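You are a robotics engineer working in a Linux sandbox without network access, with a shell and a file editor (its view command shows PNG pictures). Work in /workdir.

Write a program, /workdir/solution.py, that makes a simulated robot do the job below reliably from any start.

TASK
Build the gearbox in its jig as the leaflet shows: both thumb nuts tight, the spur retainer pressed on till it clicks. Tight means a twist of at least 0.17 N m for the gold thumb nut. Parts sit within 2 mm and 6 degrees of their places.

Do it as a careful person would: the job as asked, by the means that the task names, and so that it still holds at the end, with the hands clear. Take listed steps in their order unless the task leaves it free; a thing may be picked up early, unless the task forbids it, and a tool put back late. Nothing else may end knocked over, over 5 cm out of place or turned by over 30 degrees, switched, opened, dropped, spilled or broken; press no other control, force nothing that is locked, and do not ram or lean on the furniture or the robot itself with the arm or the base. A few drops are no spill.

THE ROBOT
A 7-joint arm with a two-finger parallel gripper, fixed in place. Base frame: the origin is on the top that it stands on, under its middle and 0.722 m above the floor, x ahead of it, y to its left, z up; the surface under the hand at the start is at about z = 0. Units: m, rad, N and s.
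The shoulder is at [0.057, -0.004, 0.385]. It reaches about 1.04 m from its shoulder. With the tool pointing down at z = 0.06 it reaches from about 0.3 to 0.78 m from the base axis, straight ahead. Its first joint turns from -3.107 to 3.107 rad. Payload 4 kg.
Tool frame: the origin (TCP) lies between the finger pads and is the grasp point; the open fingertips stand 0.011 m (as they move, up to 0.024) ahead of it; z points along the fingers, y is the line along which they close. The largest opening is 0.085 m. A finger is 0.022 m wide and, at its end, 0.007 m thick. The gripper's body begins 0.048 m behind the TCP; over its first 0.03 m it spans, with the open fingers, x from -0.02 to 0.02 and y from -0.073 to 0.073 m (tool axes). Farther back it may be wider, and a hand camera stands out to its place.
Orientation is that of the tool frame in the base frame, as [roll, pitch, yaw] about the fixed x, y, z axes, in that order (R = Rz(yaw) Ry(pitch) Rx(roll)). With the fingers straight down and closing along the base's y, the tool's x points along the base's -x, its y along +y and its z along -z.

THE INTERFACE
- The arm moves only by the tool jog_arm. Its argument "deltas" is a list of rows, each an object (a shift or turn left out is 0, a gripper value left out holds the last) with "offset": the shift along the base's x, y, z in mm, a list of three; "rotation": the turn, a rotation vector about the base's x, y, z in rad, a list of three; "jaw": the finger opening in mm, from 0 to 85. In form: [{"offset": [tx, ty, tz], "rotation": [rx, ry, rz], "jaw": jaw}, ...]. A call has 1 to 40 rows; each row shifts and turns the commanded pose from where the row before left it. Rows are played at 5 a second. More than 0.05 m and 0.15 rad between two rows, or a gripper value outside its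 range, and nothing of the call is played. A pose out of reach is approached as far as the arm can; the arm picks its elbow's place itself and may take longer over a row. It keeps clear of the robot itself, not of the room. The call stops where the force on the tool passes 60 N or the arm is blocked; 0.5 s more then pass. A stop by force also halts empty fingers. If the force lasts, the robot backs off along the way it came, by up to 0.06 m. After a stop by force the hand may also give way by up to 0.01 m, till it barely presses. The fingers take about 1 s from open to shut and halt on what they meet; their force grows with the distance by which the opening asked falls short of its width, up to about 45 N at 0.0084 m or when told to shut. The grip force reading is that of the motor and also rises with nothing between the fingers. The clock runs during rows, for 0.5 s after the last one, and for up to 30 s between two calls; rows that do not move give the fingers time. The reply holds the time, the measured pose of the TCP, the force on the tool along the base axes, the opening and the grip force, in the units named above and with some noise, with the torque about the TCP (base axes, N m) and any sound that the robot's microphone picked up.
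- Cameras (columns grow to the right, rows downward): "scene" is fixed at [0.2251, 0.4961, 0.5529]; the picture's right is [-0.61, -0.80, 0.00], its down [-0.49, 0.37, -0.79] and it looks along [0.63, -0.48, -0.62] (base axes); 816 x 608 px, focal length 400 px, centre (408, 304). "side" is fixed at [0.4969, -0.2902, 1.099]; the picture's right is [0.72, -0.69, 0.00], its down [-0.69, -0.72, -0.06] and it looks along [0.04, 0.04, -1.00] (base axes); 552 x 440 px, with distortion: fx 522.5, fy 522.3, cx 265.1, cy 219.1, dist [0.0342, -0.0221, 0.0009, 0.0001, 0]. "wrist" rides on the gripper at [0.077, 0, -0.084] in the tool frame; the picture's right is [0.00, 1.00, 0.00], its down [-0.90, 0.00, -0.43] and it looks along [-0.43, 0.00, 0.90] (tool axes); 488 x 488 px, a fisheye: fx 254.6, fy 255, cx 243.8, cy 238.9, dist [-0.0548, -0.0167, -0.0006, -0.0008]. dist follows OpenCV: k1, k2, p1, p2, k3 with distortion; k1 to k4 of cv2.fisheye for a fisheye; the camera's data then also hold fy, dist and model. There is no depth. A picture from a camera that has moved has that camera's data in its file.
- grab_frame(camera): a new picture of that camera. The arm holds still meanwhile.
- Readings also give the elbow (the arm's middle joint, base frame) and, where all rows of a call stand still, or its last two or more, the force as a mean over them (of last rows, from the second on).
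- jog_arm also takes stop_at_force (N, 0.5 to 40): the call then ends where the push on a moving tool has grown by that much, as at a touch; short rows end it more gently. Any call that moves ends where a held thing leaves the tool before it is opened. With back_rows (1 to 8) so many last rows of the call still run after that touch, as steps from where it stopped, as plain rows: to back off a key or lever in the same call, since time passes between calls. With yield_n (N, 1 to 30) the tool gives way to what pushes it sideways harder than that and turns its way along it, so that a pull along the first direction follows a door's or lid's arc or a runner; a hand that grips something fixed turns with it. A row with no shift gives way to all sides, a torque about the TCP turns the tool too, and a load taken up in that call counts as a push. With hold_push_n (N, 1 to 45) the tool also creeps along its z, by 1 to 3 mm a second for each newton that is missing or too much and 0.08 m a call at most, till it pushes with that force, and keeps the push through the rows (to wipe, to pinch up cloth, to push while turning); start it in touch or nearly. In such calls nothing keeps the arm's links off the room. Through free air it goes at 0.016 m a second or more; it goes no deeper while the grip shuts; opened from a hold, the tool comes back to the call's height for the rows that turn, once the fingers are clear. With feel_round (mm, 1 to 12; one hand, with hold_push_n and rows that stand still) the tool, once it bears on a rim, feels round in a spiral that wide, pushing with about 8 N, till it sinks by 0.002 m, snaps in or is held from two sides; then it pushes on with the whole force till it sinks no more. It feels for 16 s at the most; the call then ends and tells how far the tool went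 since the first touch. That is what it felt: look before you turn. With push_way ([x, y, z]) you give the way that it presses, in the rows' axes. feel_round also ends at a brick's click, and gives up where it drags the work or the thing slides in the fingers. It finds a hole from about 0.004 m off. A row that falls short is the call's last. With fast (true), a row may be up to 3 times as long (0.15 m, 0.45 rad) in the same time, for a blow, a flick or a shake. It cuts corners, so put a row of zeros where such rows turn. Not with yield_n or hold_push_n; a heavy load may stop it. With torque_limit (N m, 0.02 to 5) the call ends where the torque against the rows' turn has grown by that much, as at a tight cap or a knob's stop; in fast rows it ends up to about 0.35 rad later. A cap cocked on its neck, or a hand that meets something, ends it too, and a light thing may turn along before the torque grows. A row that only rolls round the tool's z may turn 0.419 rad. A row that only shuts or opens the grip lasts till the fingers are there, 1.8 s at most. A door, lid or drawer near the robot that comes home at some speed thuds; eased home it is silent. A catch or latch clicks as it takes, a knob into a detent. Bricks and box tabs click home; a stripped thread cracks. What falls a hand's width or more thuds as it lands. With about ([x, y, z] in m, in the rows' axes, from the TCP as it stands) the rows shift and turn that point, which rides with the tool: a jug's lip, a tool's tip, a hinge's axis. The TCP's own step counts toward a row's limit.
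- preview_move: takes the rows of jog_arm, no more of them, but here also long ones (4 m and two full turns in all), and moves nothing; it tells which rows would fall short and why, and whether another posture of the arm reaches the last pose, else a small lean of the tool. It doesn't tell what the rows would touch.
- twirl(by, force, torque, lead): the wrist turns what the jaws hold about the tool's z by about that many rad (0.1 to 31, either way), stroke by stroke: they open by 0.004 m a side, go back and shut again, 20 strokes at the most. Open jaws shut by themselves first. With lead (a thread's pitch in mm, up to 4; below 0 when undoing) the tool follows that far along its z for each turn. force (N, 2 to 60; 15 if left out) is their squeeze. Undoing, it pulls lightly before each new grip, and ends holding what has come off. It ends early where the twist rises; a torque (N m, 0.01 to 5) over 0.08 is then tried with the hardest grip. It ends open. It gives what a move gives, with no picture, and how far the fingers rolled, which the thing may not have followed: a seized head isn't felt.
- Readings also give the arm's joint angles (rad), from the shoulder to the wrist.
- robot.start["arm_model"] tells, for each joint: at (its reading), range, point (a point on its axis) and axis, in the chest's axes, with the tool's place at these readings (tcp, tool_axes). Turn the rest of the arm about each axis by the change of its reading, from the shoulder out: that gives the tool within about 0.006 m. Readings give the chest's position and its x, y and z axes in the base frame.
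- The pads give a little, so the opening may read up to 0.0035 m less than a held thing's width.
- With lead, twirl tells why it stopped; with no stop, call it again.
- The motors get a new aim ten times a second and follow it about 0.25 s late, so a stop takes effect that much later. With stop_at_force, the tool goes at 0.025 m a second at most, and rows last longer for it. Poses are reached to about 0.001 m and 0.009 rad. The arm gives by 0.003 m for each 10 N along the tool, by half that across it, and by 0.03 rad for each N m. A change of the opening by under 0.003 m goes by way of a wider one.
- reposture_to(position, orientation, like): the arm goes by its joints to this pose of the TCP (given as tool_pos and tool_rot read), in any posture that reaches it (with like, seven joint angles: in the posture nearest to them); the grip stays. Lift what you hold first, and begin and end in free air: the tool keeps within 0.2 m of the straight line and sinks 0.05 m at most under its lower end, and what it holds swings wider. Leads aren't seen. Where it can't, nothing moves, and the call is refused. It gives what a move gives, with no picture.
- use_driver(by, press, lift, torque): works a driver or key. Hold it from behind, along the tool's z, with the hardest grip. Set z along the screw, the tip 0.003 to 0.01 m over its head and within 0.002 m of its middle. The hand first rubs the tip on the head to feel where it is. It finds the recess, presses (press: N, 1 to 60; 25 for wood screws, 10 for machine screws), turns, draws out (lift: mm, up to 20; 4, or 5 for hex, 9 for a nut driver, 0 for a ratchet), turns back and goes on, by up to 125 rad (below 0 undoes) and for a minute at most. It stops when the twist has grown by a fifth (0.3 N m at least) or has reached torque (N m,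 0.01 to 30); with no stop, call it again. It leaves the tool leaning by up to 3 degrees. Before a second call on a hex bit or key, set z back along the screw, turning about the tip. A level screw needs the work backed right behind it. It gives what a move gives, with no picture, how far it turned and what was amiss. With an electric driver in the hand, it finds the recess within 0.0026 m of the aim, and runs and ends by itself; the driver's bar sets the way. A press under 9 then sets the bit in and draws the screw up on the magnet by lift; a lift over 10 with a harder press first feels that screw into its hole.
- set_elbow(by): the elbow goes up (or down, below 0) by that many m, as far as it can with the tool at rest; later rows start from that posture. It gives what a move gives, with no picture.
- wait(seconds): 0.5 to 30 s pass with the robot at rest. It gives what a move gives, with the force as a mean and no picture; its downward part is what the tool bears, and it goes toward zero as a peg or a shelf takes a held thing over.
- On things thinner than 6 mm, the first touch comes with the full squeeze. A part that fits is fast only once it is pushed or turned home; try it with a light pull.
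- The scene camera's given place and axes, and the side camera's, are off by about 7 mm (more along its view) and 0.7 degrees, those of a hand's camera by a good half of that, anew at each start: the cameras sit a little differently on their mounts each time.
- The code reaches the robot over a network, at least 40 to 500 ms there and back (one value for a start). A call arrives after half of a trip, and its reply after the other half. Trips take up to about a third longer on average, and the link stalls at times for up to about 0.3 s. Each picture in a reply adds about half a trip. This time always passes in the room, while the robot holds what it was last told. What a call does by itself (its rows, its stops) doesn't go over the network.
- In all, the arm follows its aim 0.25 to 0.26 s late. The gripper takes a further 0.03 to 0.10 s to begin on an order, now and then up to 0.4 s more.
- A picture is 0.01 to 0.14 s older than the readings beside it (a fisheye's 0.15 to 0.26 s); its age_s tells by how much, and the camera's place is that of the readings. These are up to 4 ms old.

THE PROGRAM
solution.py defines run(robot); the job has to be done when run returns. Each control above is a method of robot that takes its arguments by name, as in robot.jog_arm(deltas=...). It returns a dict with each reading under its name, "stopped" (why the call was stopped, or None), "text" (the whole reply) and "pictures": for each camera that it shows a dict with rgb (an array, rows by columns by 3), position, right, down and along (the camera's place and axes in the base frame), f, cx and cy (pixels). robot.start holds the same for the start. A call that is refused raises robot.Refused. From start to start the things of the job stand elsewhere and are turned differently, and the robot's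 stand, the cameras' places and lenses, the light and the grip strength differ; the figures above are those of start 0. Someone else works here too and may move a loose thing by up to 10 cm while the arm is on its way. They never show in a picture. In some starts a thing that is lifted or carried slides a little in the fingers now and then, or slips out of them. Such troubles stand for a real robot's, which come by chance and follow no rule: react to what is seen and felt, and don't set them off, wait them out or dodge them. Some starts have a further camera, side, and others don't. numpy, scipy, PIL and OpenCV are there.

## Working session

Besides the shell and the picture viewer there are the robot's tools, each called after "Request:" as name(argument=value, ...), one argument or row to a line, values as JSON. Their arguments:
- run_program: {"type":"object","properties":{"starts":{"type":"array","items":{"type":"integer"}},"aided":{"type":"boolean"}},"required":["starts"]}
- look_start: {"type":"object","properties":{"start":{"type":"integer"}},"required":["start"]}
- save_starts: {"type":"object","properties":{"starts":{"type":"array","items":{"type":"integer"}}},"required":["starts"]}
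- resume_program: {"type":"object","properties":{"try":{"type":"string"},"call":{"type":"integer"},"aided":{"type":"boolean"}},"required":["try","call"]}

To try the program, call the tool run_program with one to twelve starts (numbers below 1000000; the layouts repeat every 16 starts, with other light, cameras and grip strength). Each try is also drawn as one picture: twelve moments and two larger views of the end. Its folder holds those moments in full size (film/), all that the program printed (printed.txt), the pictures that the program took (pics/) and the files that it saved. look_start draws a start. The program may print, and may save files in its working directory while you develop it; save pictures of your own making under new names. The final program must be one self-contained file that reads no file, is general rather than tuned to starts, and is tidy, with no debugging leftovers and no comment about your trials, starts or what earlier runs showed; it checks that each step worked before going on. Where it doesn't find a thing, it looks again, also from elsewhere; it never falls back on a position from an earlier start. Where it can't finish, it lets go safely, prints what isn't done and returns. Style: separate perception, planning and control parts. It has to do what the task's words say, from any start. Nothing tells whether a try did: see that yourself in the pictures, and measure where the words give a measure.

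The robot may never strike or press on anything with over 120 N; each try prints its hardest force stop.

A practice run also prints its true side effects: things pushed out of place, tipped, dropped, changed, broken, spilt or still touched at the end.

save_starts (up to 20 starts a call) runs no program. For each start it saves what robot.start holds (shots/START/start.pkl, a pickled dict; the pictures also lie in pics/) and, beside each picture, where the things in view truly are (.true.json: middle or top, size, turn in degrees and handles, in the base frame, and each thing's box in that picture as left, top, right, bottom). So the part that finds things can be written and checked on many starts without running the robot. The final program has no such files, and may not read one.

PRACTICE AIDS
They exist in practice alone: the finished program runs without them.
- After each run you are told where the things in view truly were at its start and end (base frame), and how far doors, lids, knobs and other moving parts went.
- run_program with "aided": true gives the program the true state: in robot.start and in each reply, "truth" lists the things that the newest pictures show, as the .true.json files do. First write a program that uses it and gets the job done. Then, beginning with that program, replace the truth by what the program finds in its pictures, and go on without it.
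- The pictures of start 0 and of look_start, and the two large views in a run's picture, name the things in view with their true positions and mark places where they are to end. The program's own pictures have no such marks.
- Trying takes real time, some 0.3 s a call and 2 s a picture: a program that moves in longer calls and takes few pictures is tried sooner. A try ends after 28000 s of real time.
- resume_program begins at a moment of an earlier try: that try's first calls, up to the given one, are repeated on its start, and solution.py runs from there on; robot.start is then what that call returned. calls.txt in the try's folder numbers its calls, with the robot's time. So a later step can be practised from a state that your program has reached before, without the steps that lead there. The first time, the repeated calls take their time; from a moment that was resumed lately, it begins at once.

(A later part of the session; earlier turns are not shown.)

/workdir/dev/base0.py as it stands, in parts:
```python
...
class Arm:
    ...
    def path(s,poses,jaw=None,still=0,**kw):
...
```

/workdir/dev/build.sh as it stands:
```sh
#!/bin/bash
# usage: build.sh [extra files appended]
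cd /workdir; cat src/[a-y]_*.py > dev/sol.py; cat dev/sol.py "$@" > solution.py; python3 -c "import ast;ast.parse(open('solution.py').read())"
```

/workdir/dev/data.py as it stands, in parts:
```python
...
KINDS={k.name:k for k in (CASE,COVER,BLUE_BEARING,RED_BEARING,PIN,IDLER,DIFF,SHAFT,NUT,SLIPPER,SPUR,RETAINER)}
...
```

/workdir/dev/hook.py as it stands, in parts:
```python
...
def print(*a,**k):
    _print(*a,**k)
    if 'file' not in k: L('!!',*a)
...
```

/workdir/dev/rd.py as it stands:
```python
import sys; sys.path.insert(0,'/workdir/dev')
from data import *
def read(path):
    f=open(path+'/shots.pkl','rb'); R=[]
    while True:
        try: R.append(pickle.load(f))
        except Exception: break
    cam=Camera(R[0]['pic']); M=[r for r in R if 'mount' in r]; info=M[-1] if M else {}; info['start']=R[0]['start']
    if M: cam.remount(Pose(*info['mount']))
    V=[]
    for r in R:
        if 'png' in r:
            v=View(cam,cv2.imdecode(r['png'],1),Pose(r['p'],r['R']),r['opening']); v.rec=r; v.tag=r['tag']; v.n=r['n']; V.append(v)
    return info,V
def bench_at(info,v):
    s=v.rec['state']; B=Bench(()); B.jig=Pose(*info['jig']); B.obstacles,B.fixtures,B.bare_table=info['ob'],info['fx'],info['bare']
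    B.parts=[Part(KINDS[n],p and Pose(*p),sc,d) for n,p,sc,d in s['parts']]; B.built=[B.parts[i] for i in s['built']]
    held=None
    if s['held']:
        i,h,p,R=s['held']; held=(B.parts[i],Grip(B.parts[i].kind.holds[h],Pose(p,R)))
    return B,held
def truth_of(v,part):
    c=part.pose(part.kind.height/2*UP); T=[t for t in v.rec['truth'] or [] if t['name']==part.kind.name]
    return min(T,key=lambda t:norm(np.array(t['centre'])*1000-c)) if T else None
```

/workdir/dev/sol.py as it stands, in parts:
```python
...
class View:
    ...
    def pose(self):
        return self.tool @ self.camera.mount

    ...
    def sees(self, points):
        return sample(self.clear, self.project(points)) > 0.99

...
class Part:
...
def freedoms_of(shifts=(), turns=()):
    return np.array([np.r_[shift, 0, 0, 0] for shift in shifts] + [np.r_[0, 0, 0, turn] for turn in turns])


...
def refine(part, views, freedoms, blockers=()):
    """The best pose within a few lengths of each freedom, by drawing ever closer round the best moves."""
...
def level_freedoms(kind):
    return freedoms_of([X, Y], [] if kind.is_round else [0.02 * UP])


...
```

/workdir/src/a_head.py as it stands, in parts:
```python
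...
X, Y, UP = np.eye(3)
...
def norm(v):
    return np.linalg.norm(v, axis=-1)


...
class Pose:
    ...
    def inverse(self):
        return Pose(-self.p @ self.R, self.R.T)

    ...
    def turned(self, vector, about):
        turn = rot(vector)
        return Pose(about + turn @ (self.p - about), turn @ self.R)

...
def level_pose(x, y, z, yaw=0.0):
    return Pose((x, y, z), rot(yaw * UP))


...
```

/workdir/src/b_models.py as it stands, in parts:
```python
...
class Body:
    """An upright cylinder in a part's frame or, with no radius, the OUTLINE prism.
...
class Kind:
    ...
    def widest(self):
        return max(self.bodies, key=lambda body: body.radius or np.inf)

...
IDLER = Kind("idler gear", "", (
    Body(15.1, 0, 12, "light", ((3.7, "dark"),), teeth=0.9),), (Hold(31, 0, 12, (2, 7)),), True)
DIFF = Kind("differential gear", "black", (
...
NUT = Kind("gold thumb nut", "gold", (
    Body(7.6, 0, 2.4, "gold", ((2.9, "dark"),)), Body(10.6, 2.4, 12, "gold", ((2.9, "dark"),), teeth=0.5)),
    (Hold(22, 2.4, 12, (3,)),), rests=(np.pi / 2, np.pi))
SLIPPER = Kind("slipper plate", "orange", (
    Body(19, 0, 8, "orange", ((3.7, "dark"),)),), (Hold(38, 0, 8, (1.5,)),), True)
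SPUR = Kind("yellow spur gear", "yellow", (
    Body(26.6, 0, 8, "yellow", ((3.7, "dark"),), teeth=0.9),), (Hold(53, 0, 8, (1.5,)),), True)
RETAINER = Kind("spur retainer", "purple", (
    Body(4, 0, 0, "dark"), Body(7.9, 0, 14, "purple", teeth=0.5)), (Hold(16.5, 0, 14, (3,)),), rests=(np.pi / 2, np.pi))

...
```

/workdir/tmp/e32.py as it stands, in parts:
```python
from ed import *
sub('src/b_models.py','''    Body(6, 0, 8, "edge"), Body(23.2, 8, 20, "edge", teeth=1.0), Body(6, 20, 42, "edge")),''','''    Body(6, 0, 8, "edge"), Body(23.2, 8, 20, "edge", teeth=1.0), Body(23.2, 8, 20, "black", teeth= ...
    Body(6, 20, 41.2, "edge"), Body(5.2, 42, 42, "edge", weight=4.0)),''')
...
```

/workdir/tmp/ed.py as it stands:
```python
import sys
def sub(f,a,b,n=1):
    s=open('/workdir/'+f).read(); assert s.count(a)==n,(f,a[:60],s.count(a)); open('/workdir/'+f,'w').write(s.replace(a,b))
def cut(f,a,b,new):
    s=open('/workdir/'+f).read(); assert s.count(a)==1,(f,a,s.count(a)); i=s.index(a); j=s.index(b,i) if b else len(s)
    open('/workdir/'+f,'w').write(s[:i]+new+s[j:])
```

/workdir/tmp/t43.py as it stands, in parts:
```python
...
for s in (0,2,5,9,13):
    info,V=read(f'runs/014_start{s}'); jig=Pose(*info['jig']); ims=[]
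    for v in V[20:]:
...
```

View /workdir/tmp/a.png

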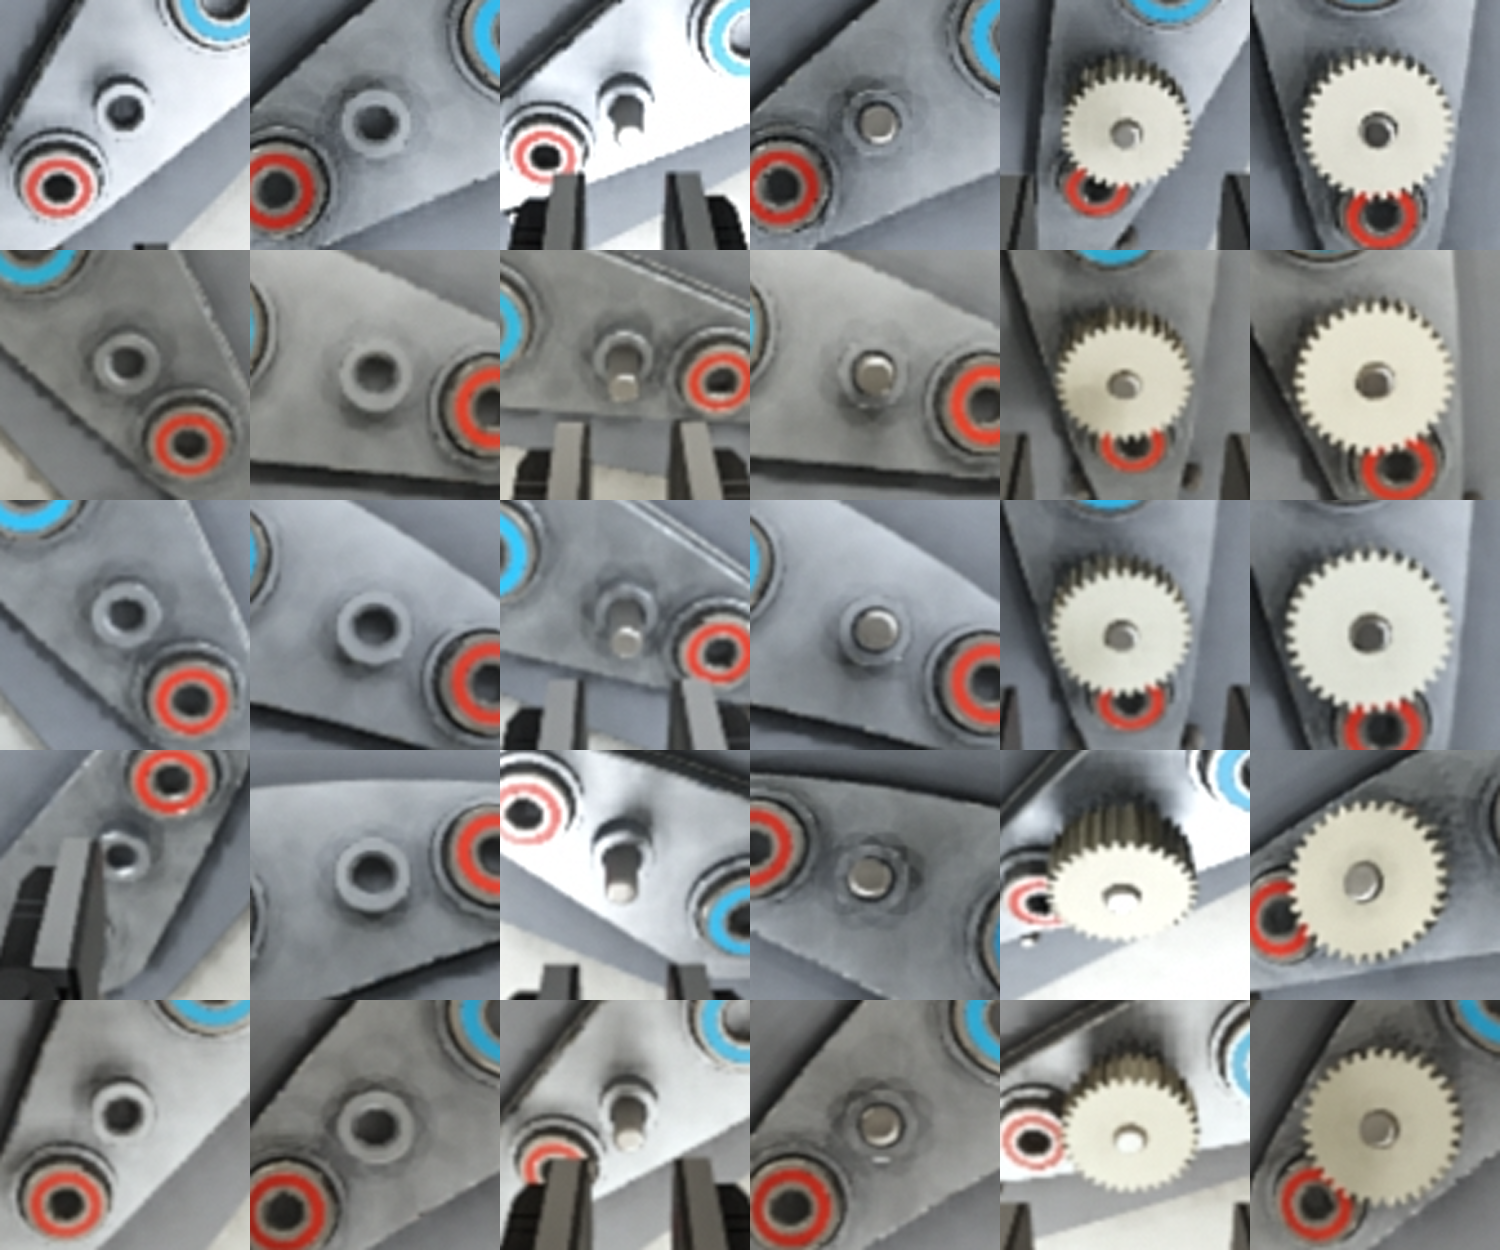

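```bash
cd /workdir && for s in 0 1 2 5 6 9 10 11 13 14; do echo "-- $s"; sed -n '/===== 7 /,/===== 8/p' runs/014_start$s/log.txt | grep -E "plan|SLID|touch|held|!!|grasp" | cut -c1-150 | head -9; done; echo CASE;  for s in 0 1 2 3 5 6 7 9 10 11 13 14; do sed -n '/===== 0 /,/===== 1/p' runs/014_start$s/log.txt | grep -E "plan|SLID|touch |!!" | cut -c7-60 | tr '\n' ' '; echo; done
```

```text
-- 0
 506.9  plan direct True w 59 lean 0 tip 5.0 q [ 0.1  0.9  0.   2.  -0.   0.2 -1. ]
 530.1   grasp True 59 59.0 43.5 F [0.1 0.4 0.5]
 537.6   held #52 d [-0.4  0.   0. ] s0.35  [-0.   0.4  0.2] ttilt 0 dyaw -0.2 | prior  [0.2 0.1 0.2] ttilt 0 dyaw 0.1
 554.8   touch [-0.1 -1.   2.7] F [0.1 0.3 0.9]
-- 1
 435.2  plan direct True w 59 lean 0 tip 5.0 q [ 0.8  0.9  0.   2.4 -0.  -0.1  0.2]
 457.0   grasp True 59 59.1 39.0 F [-0.4  0.   0.6]
 469.6   held #52 d [-0.7  0.   0. ] s0.40  [0.9 0.1 0. ] ttilt 0 dyaw 0.1 | prior  [ 0.4 -0.4  0. ] ttilt 0 dyaw -0.5
 484.6   touch [0.3 0.3 3.2] F [-0.9 -0.3  0.6]
-- 2
 450.4  plan direct True w 59 lean 20 tip 15.0 q [-0.2  1.   0.   1.7 -0.2  0.8 -0.2]
 472.7   grasp True 59 58.8 25.1 F [ 0.2 -0.2 -0. ]
 472.7   SLID jog_arm t 474.2 [-1.2  0.  14.1] tilt 24 open 58.8
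 474.2   SLID reposture_to t 483.5 [-2.  -0.4  4.7] tilt 32 open 58.8
 483.5   SLID reposture_to t 484.9 [ 2.3  0.3 -4.8] tilt 23 open 58.8
 486.0   held #53 d [-1.2 -0.   0.4] s0.18  [-3.1  3.2 13.4] ttilt 24 dyaw -1.9 | prior  [-4.   4.1 13.4] ttilt 24 dyaw -0.5
 493.5   SLID jog_arm t 495.5 [ 0.7 -0.4 -2.8] tilt 17 open 58.8
 495.5   touch [ 2.2 -1.  62.1] F [ 1.3 -0.8 -0.3]
 495.5   >> jog_arm the tool went since the first touch: [0.0027, 0.0015, -0.0057] / stopped in row 10: it sank and bears again, or is held from two s
-- 5
 410.8  plan direct True w 59 lean 0 tip 15.0 q [ 0.1  0.9  0.   2.1 -0.   0.2  1.8]
 429.9   grasp True 59 58.9 34.9 F [ 0.  -0.2  1.1]
 441.0   held #53 d [-0.7 -0.  -0. ] s0.45  [-0.1  0.2  0.2] ttilt 0 dyaw -0.1 | prior  [ 0.3 -0.3  0.2] ttilt 0 dyaw -0.0
 456.2   touch [0.1 1.2 2.9] F [-0.4  0.1  0.7]
-- 6
 446.1  plan direct True w 59 lean 10 tip 5.0 q [-1.1  0.9  0.   2.3 -0.   0.1 -0.1]
 462.5   grasp True 59 58.8 21.4 F [0.2 0.1 0.3]
 465.6   SLID reposture_to t 474.6 [-0.1 -0.3  2.7] tilt 4 open 58.8
 475.7   held #52 d [-2.4 -0.   0.4] s0.31  [ 0.3 -2.   2.8] ttilt 4 dyaw 0.4 | prior  [0.3 0.5 2.8] ttilt 4 dyaw 0.2
 482.4   SLID jog_arm t 489.6 [-0.7  0.1 -2.7] tilt 0 open 58.8
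 489.6   touch [ 0.  -0.7  5.3] F [ 0.9 -3.6 -1.7]
 489.6   >> jog_arm the tool went since the first touch: [0.0026, -0.0023, -0.0029] F [-6.4, -1.3, 6.7]
 489.6   SLID jog_arm t 507.0 [-0.4 -0.1 -3.2] tilt 0 open 58.8
 508.6   touch [0.  0.  0.2] F [-6.4 -2.6  2.6]
-- 9
 591.8  plan direct True w 59 lean 0 tip 5.0 q [ 1.   1.2  0.   1.  -0.   0.9 -1.5]
 606.5   grasp True 59 58.5 43.0 F [-0.1  0.1  0.1]
 607.9   SLID reposture_to t 612.0 [1.7 0.4 0.4] tilt 0 open 58.5
 614.1   held #66 d [1.2 0.  0. ] s0.39  [-0.5  0.4 -0.3] ttilt 0 dyaw 0.6 | prior  [-0.5  1.7 -0.3] ttilt 0 dyaw 0.2
 628.5   touch [0.2 0.  3.1] F [3.  0.2 0.5]
-- 10
 841.4  plan direct True w 59 lean 0 tip 5.0 q [ 0.7  1.   0.   1.6 -0.   0.6  0.2]
 859.9   grasp True 59 58.9 28.5 F [-0.1  0.1  0.1]
 871.3   held #89 d [-0.6 -0.  -0. ] s0.29  [-0.   0.1 -0.4] ttilt 0 dyaw -0.1 | prior  [-0.4 -0.3 -0.4] ttilt 0 dyaw 0.2
 883.4   touch [ 0.2 -0.6 23.7] F [-0.8  0.1  0.1]
 883.4   >> jog_arm the tool went since the first touch: [0.0008, -0.0013, -0.0003] / stopped in row 10: it sank and bears again, or is held from two 
 892.0   SLID jog_arm t 892.8 [-1.  -0.4  1.2] tilt 2 open 58.9
 894.3   touch [-0.1  0.  23.1] F [-0.1  1.3 -1.2]
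 897.5 !! gearbox cover: it did not go into its place
 898.7   SLID reposture_to t 901.8 [ 0.3 -0.2  1.8] tilt 5 open 58.9
-- 11
 810.4  plan direct True w 59 lean 0 tip 5.0 q [ 0.1  1.   0.   1.7 -0.   0.5 -1.2]
 823.4   grasp True 59 58.7 28.9 F [-0.4  0.1  0.4]
 829.6   held #109 d [-0.6 -0.  -0. ] s0.31  [-0.   0.1 -0.4] ttilt 0 dyaw -0.5 | prior  [ 0.4 -0.4 -0.4] ttilt 0 dyaw -0.5
 835.0   SLID jog_arm t 839.5 [ 0.3  0.1 -3. ] tilt 6 open 58.7
 839.5   touch [ 0.5 -0.8 35.6] F [ 2.  -1.2 -2.6]
 839.5   >> jog_arm the tool went since the first touch: [-0.0012, 0.0003, -0.0333] / stopped in row 10: it sank and bears again, or is held from two 
 854.9   SLID jog_arm t 855.7 [0.1 0.5 1.6] tilt 0 open 58.7
 856.8   touch [ 0.1 -0.5  2.1] F [0.2 0.  1.1]
-- 13
 539.2  plan direct True w 59 lean 0 tip 5.0 q [ 0.9  1.2  0.   1.  -0.   0.9  0.6]
 559.6   grasp True 59 58.8 29.0 F [-0.2 -0.1  0.5]
 573.0   held #59 d [-0.1 -0.  -0. ] s0.37  [-0.3  0.4 -0.3] ttilt 1 dyaw -1.0 | prior  [-0.3  0.2 -0.3] ttilt 1 dyaw -0.2
 588.8   touch [0.6 0.7 3.1] F [ 0.8  0.1 -0.7]
-- 14
 505.5  plan direct True w 59 lean 0 tip 5.0 q [ 0.2  0.9  0.   1.9 -0.   0.3 -0.1]
 522.6   grasp True 59 58.7 25.5 F [ 0.1 -0.   0.2]
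 534.9   held #56 d [-0.8  0.   0. ] s0.41  [ 0.7 -0.6  0.3] ttilt 0 dyaw 0.1 | prior  [0.1 0.  0.3] ttilt 0 dyaw 0.6
 544.9   touch [ 0.  -0.4 44.1] F [-0.2 -0.1 -1.3]
 544.9   >> jog_arm the tool went since the first touch: [0.0011, 0.0024, -0.0009] / stopped in row 10: it sank and bears again, or is held from two s
 544.9   SLID jog_arm t 564.0 [ 0.4 -1.6  0. ] tilt 2 open 58.7
 566.4   touch [ 0.2 -0.1 22.5] F [-1.3 -1.3  1. ]
 566.4   >> jog_arm the tool went since the first touch: [0.0001, -0.0017, -0.0015] / stopped in row 10: it sank and bears again, or is held from two 
 566.4   SLID jog_arm t 582.4 [-0.   1.7 -1.3] tilt 3 open 58.7
CASE
  plan direct True w 16 lean 0 tip 10.2 q [-0.2  1.1      touch [-0.5  0.   3. ] F [ 1.6  0.4 -2.4] 
  plan direct True w 16 lean 0 tip 10.2 q [ 1.4  1.1      touch [0.5 0.2 2.7] F [-0.7 -0.4  1.3] 
  plan direct True w 16 lean 0 tip 10.2 q [-0.3  1.2      touch [-0.1 -0.2  3. ] F [-0.7  0.1 -1.7] 
  plan direct True w 16 lean 0 tip 10.2 q [-1.5  1.2      touch [ 0.4 -1.2  3.1] F [-0.4 -0.4 -1.7] 
  plan direct True w 16 lean 0 tip 10.2 q [-0.2  1.3      touch [0.3 0.2 2.8] F [-0.8 -0.3  1.7] 
  plan direct True w 16 lean 0 tip 10.2 q [-1.   1.       touch [ 0.6 -1.   3. ] F [ 1.  -0.6 -2.5] 
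  plan direct True w 16 lean 0 tip 10.2 q [ 0.8  1.1      touch [0.3 0.2 3.2] F [-0.5 -0.5 -2.4] 
  plan direct True w 16 lean 0 tip 10.2 q [ 0.6  0.9      touch [ 0.6 -0.2  3.2] F [ 0.1  0.  -2.5] 
  plan direct True w 16 lean 0 tip 10.2 q [-0.2  1.       touch [-0.2  0.1  2.8] F [ 0.1  0.3 -0.3] 
  plan direct True w 16 lean 0 tip 10.2 q [-0.1  1.2      touch [-0.1 -0.6  3. ] F [-0.9 -0.2 -1.5] 
  plan direct True w 16 lean 0 tip 10.2 q [ 0.7  0.9      touch [0.2 0.3 3.1] F [ 0.4  0.  -1.6] 
  plan direct True w 16 lean 0 tip 10.2 q [-0.1  1.2      touch [-0.4 -0.2  3.3] F [ 1.  -1.  -1.1] 
```

```bash
cd /workdir && cat > tmp/t44.py <<'E'
import sys; sys.path.insert(0,'/workdir/dev')
from rd import *
import collections
rng=np.random.default_rng(0)
cases=collections.defaultdict(list)
for s in (0,1,2,3,5,6,7,9,10,11,13,14):
    info,V=read(f'runs/014_start{s}')
    for v in V[20:]:
        for t in v.rec['truth'] or []:
            k=KINDS.get(t['name'])
            if k not in (IDLER,SPUR,SLIPPER,NUT,RETAINER) or t['tilt']>2: continue
            c=np.array(t['centre'])*1000; foot=c-k.height/2*UP
            if abs(foot[2])>1.2 or norm(v.pose.p-c)>200 or v.sees(k.cloud+foot).mean()<.95: continue
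            cases[k].append((v,level_pose(*c[:2],0)))
for k,C in cases.items():
    C=[C[i] for i in rng.permutation(len(C))[:25]]; o=k.name
    for dr in (-.6,-.3,0,.3,.6,.9):
        kk=replace(k,bodies=tuple(replace(b,radius=b.radius+dr) if b is k.widest else b for b in k.bodies))
        o+=' %.1f:%.3f'%(k.widest.radius+dr,np.mean([refine(Part(kk,p),[v],.5*level_freedoms(k)).score for v,p in C]))
    print(o)
E
python3 tmp/t44.py
```

```text
slipper plate 18.4:0.578 18.7:0.590 19.0:0.563 19.3:0.503 19.6:0.427 19.9:0.364
yellow spur gear 26.0:0.517 26.3:0.565 26.6:0.611 26.9:0.639 27.2:0.640 27.5:0.611
idler gear 14.5:0.449 14.8:0.510 15.1:0.550 15.4:0.580 15.7:0.589 16.0:0.576
gold thumb nut 10.0:0.625 10.3:0.650 10.6:0.642 10.9:0.605 11.2:0.550 11.5:0.487
spur retainer 7.3:0.520 7.6:0.534 7.9:0.507 8.2:0.444 8.5:0.361 8.8:0.288
```

```bash
cd /workdir && cat > tmp/e33.py <<'E'
from ed import *
f='src/b_models.py'
sub(f,'Body(19, 0, 8, "orange"','Body(18.7, 0, 8, "orange"')
sub(f,'Body(26.6, 0, 8','Body(27, 0, 8')
sub(f,'Body(15.1, 0, 12','Body(15.6, 0, 12')
sub(f,'Body(10.6, 2.4, 12','Body(10.4, 2.4, 12')
sub(f,'Body(7.9, 0, 14','Body(7.7, 0, 14')
E
(cd tmp; python3 e33.py); dev/build.sh dev/hook.py
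cat > tmp/t45.py <<'E'
import sys; sys.path.insert(0,'/workdir/dev')
from rd import *
ims=[]
for s in (2,5,7):
    info,V=read(f'runs/014_start{s}')
    v=[v for v in V if len(v.rec['state']['built'])==7 and 'confirm' in v.tag][0]; ims.append(v.rgb)
cv2.imwrite('tmp/a.png',cv2.cvtColor(np.hstack(ims),cv2.COLOR_RGB2BGR))
E
python3 tmp/t45.py; sed -n '/===== 7 /,/===== 8/p' runs/014_start2/log.txt | tail -12 | cut -c1-170
```

```text
 556.7   held #54 d [-1.6  0.   0.6] s0.18  [-0.3  4.3  7.9] ttilt 19 dyaw 4.5 | prior  [1.  5.5 7.9] ttilt 19 dyaw 6.2
 556.7   SLID jog_arm t 561.8 [ -0.1   0.8 -12. ] tilt 0 open 58.5
 561.8   touch [-0.2 -0.5  5.8] F [0.4 0.  1.1]
 578.0  inspect #56 gearbox cover True guess [ 434.6 -111.9   13.5] 0.00 | gearbox cover s0.58 at [ 437.  -115.4   15.5] tilt 0 ERR [ 0.  -0.4 -0.5] ttilt 0 dyaw 0.2
 584.7   refit #57 measure_hosts True gearbox case s0.40 at [ 591.8 -316.    37.5] tilt 0 ERR [ 0.8  0.  -0.5] ttilt 0 dyaw -0.7
 584.7  plan direct True w 59 lean 0 tip 5.0 q [-0.4  0.9  0.   2.1 -0.   0.1 -2.1]
 591.9   refit #58 confirm True gearbox cover s0.46 at [ 437.2 -115.6   15.5] tilt 0 ERR [ 0.2 -0.6 -0.5] ttilt 0 dyaw 0.3
 600.8   grasp True 59 58.9 24.9 F [ 0.1  0.3 -0.1]
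 611.5   held #59 d [-0.7  0.   0. ] s0.31  [-0.6  0.3 -0.3] ttilt 0 dyaw 0.3 | prior  [-0.1 -0.2 -0.3] ttilt 0 dyaw 0.2
 626.6   touch [ 0.1 -0.   2.8] F [-0.2  0.2 -1.3]
 630.6   refit #60 seat True gearbox cover s0.47 at [ 592.9 -315.9   36.5] tilt 0 ERR [ 0.9  0.1 -0.5] ttilt 0 dyaw 0.5
 630.6 ===== 8 gold thumb nut call 357 cpu 76
```

View /workdir/tmp/a.png

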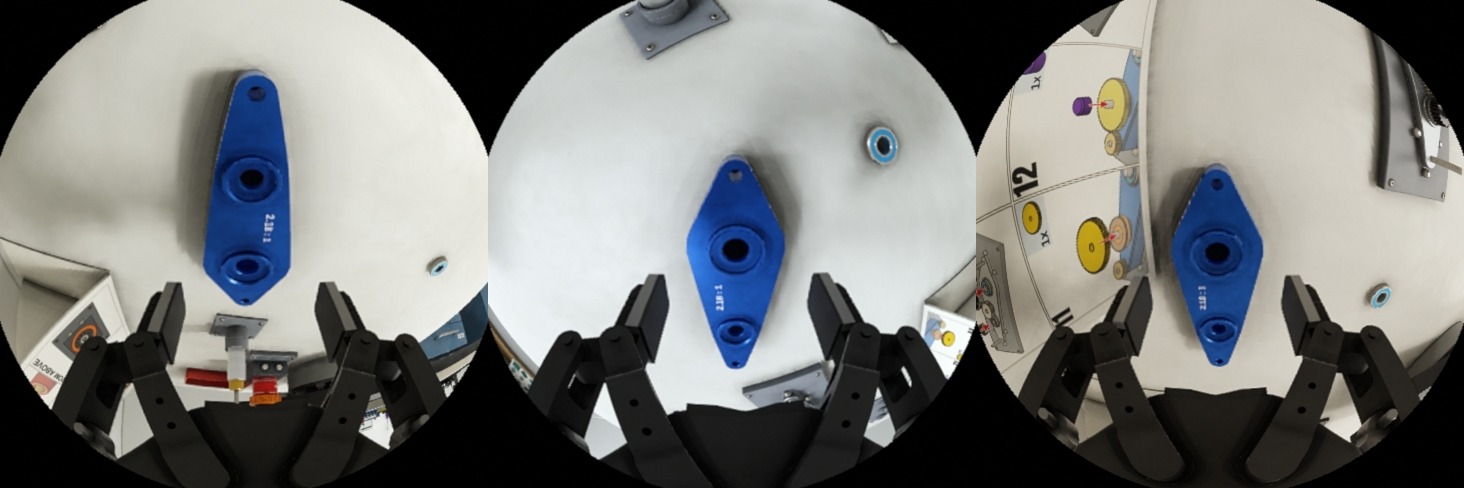

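```bash
cd /workdir && cat > tmp/t46.py <<'E'
import sys; sys.path.insert(0,'/workdir/dev')
from rd import *
for s in (0,1,2,3,5,6,7,9,10,11,13,14):
    info,V=read(f'runs/014_start{s}'); o=[]
    for v in V:
        if not v.tag.startswith('carry'): continue
        B,(part,grip)=bench_at(info,v)
        if part.kind.is_round: continue
        prior=Part(part.kind,v.tool@grip.pose.inverse()); t=truth_of(v,prior); t0=time.time()
        A=np.radians(np.arange(-30,31,3))
        F=[refine(Part(part.kind,prior.pose.turned(a*v.tool.R[:,1],v.tool(grip.pinch))),[v],freedoms_of([UP])) for a in A]
        i=np.argmax([f.score for f in F])
        o.append('%s t%s fit %.0f %.2f (0: %.2f) %.1fs'%(part.kind.name[8:],t and t['tilt'],np.degrees(A[i]),F[i].score,F[10].score,time.time()-t0))
    print(s,' | '.join(o))
E
python3 tmp/t46.py; grep -n "twirl" runs/014_start0/calls.txt | head; grep -B1 -A1 twirl runs/014_start0/log.txt | cut -c1-220 | head -40
```

```text
0 case t0 fit 0 0.49 (0: 0.49) 0.6s | cover t0 fit 0 0.36 (0: 0.36) 0.6s
1 case t0 fit 0 0.43 (0: 0.43) 0.6s | cover t0 fit 0 0.35 (0: 0.35) 0.6s
2 case t0 fit -3 0.41 (0: 0.39) 0.6s | cover t24 fit -21 0.35 (0: 0.13) 0.6s | cover t19 fit 6 0.21 (0: 0.18) 0.2s | cover t0 fit 0 0.34 (0: 0.34) 0.2s
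3 case t0 fit 0 0.46 (0: 0.46) 0.6s | cover t0 fit 0 0.36 (0: 0.36) 0.6s
5 case t0 fit 0 0.44 (0: 0.44) 0.6s | cover t0 fit 0 0.41 (0: 0.41) 0.5s
6 case t0 fit 0 0.41 (0: 0.41) 0.6s | cover t4 fit -6 0.45 (0: 0.21) 0.6s
7 case t0 fit 0 0.43 (0: 0.43) 0.6s | cover t0 fit 0 0.39 (0: 0.39) 0.5s | cover t15 fit 15 0.38 (0: 0.18) 0.2s
9 case t0 fit 0 0.46 (0: 0.46) 0.5s | cover t0 fit 0 0.44 (0: 0.44) 0.6s
10 case t0 fit 0 0.40 (0: 0.40) 0.6s | cover t0 fit 0 0.31 (0: 0.31) 0.6s | cover t5 fit 3 0.34 (0: 0.22) 0.2s | cover t3 fit 3 0.26 (0: 0.23) 0.1s | cover t5 fit 3 0.37 (0: 0.32) 0.1s
11 case t0 fit 0 0.45 (0: 0.45) 0.6s | cover t0 fit 0 0.33 (0: 0.33) 0.6s
13 case t0 fit 0 0.43 (0: 0.43) 0.6s | cover t1 fit 0 0.34 (0: 0.34) 0.6s
14 case t0 fit 0 0.39 (0: 0.39) 0.7s | cover t0 fit 0 0.38 (0: 0.38) 0.6s | cover t6 fit 0 0.26 (0: 0.26) 0.2s
351:351 700.3 s twirl
356:356 723.4 s twirl
 628.1   refit #57 seat True gold thumb nut s0.47 at [ 645.3 -229.4   59.3] tilt 0 ERR [-0.7 -0.4 -0.7] ttilt 0
 637.3   >> twirl fingers rolled: 16.057 / strokes: 6 F [1.0, 0.2, 0.4]
 700.3   >> jog_arm out of reach, approached as far as the arm can: row 7 (row 7: joint 7 at its end (1 is at the shoulder); short by 0.0 m and 0.105 rad) F [0.4, 0.1, -0.5]
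--
 706.2   creep True [-1.4  0.4 -2.2] F [ 0.5 -0.5  0.3]
 706.2   >> twirl fingers rolled: 0.0 / strokes: 0 / stopped: the grip shut on nothing F [-1.3, -1.1, 0.5]
 726.8 !! gold thumb nut: it did not come tight
```

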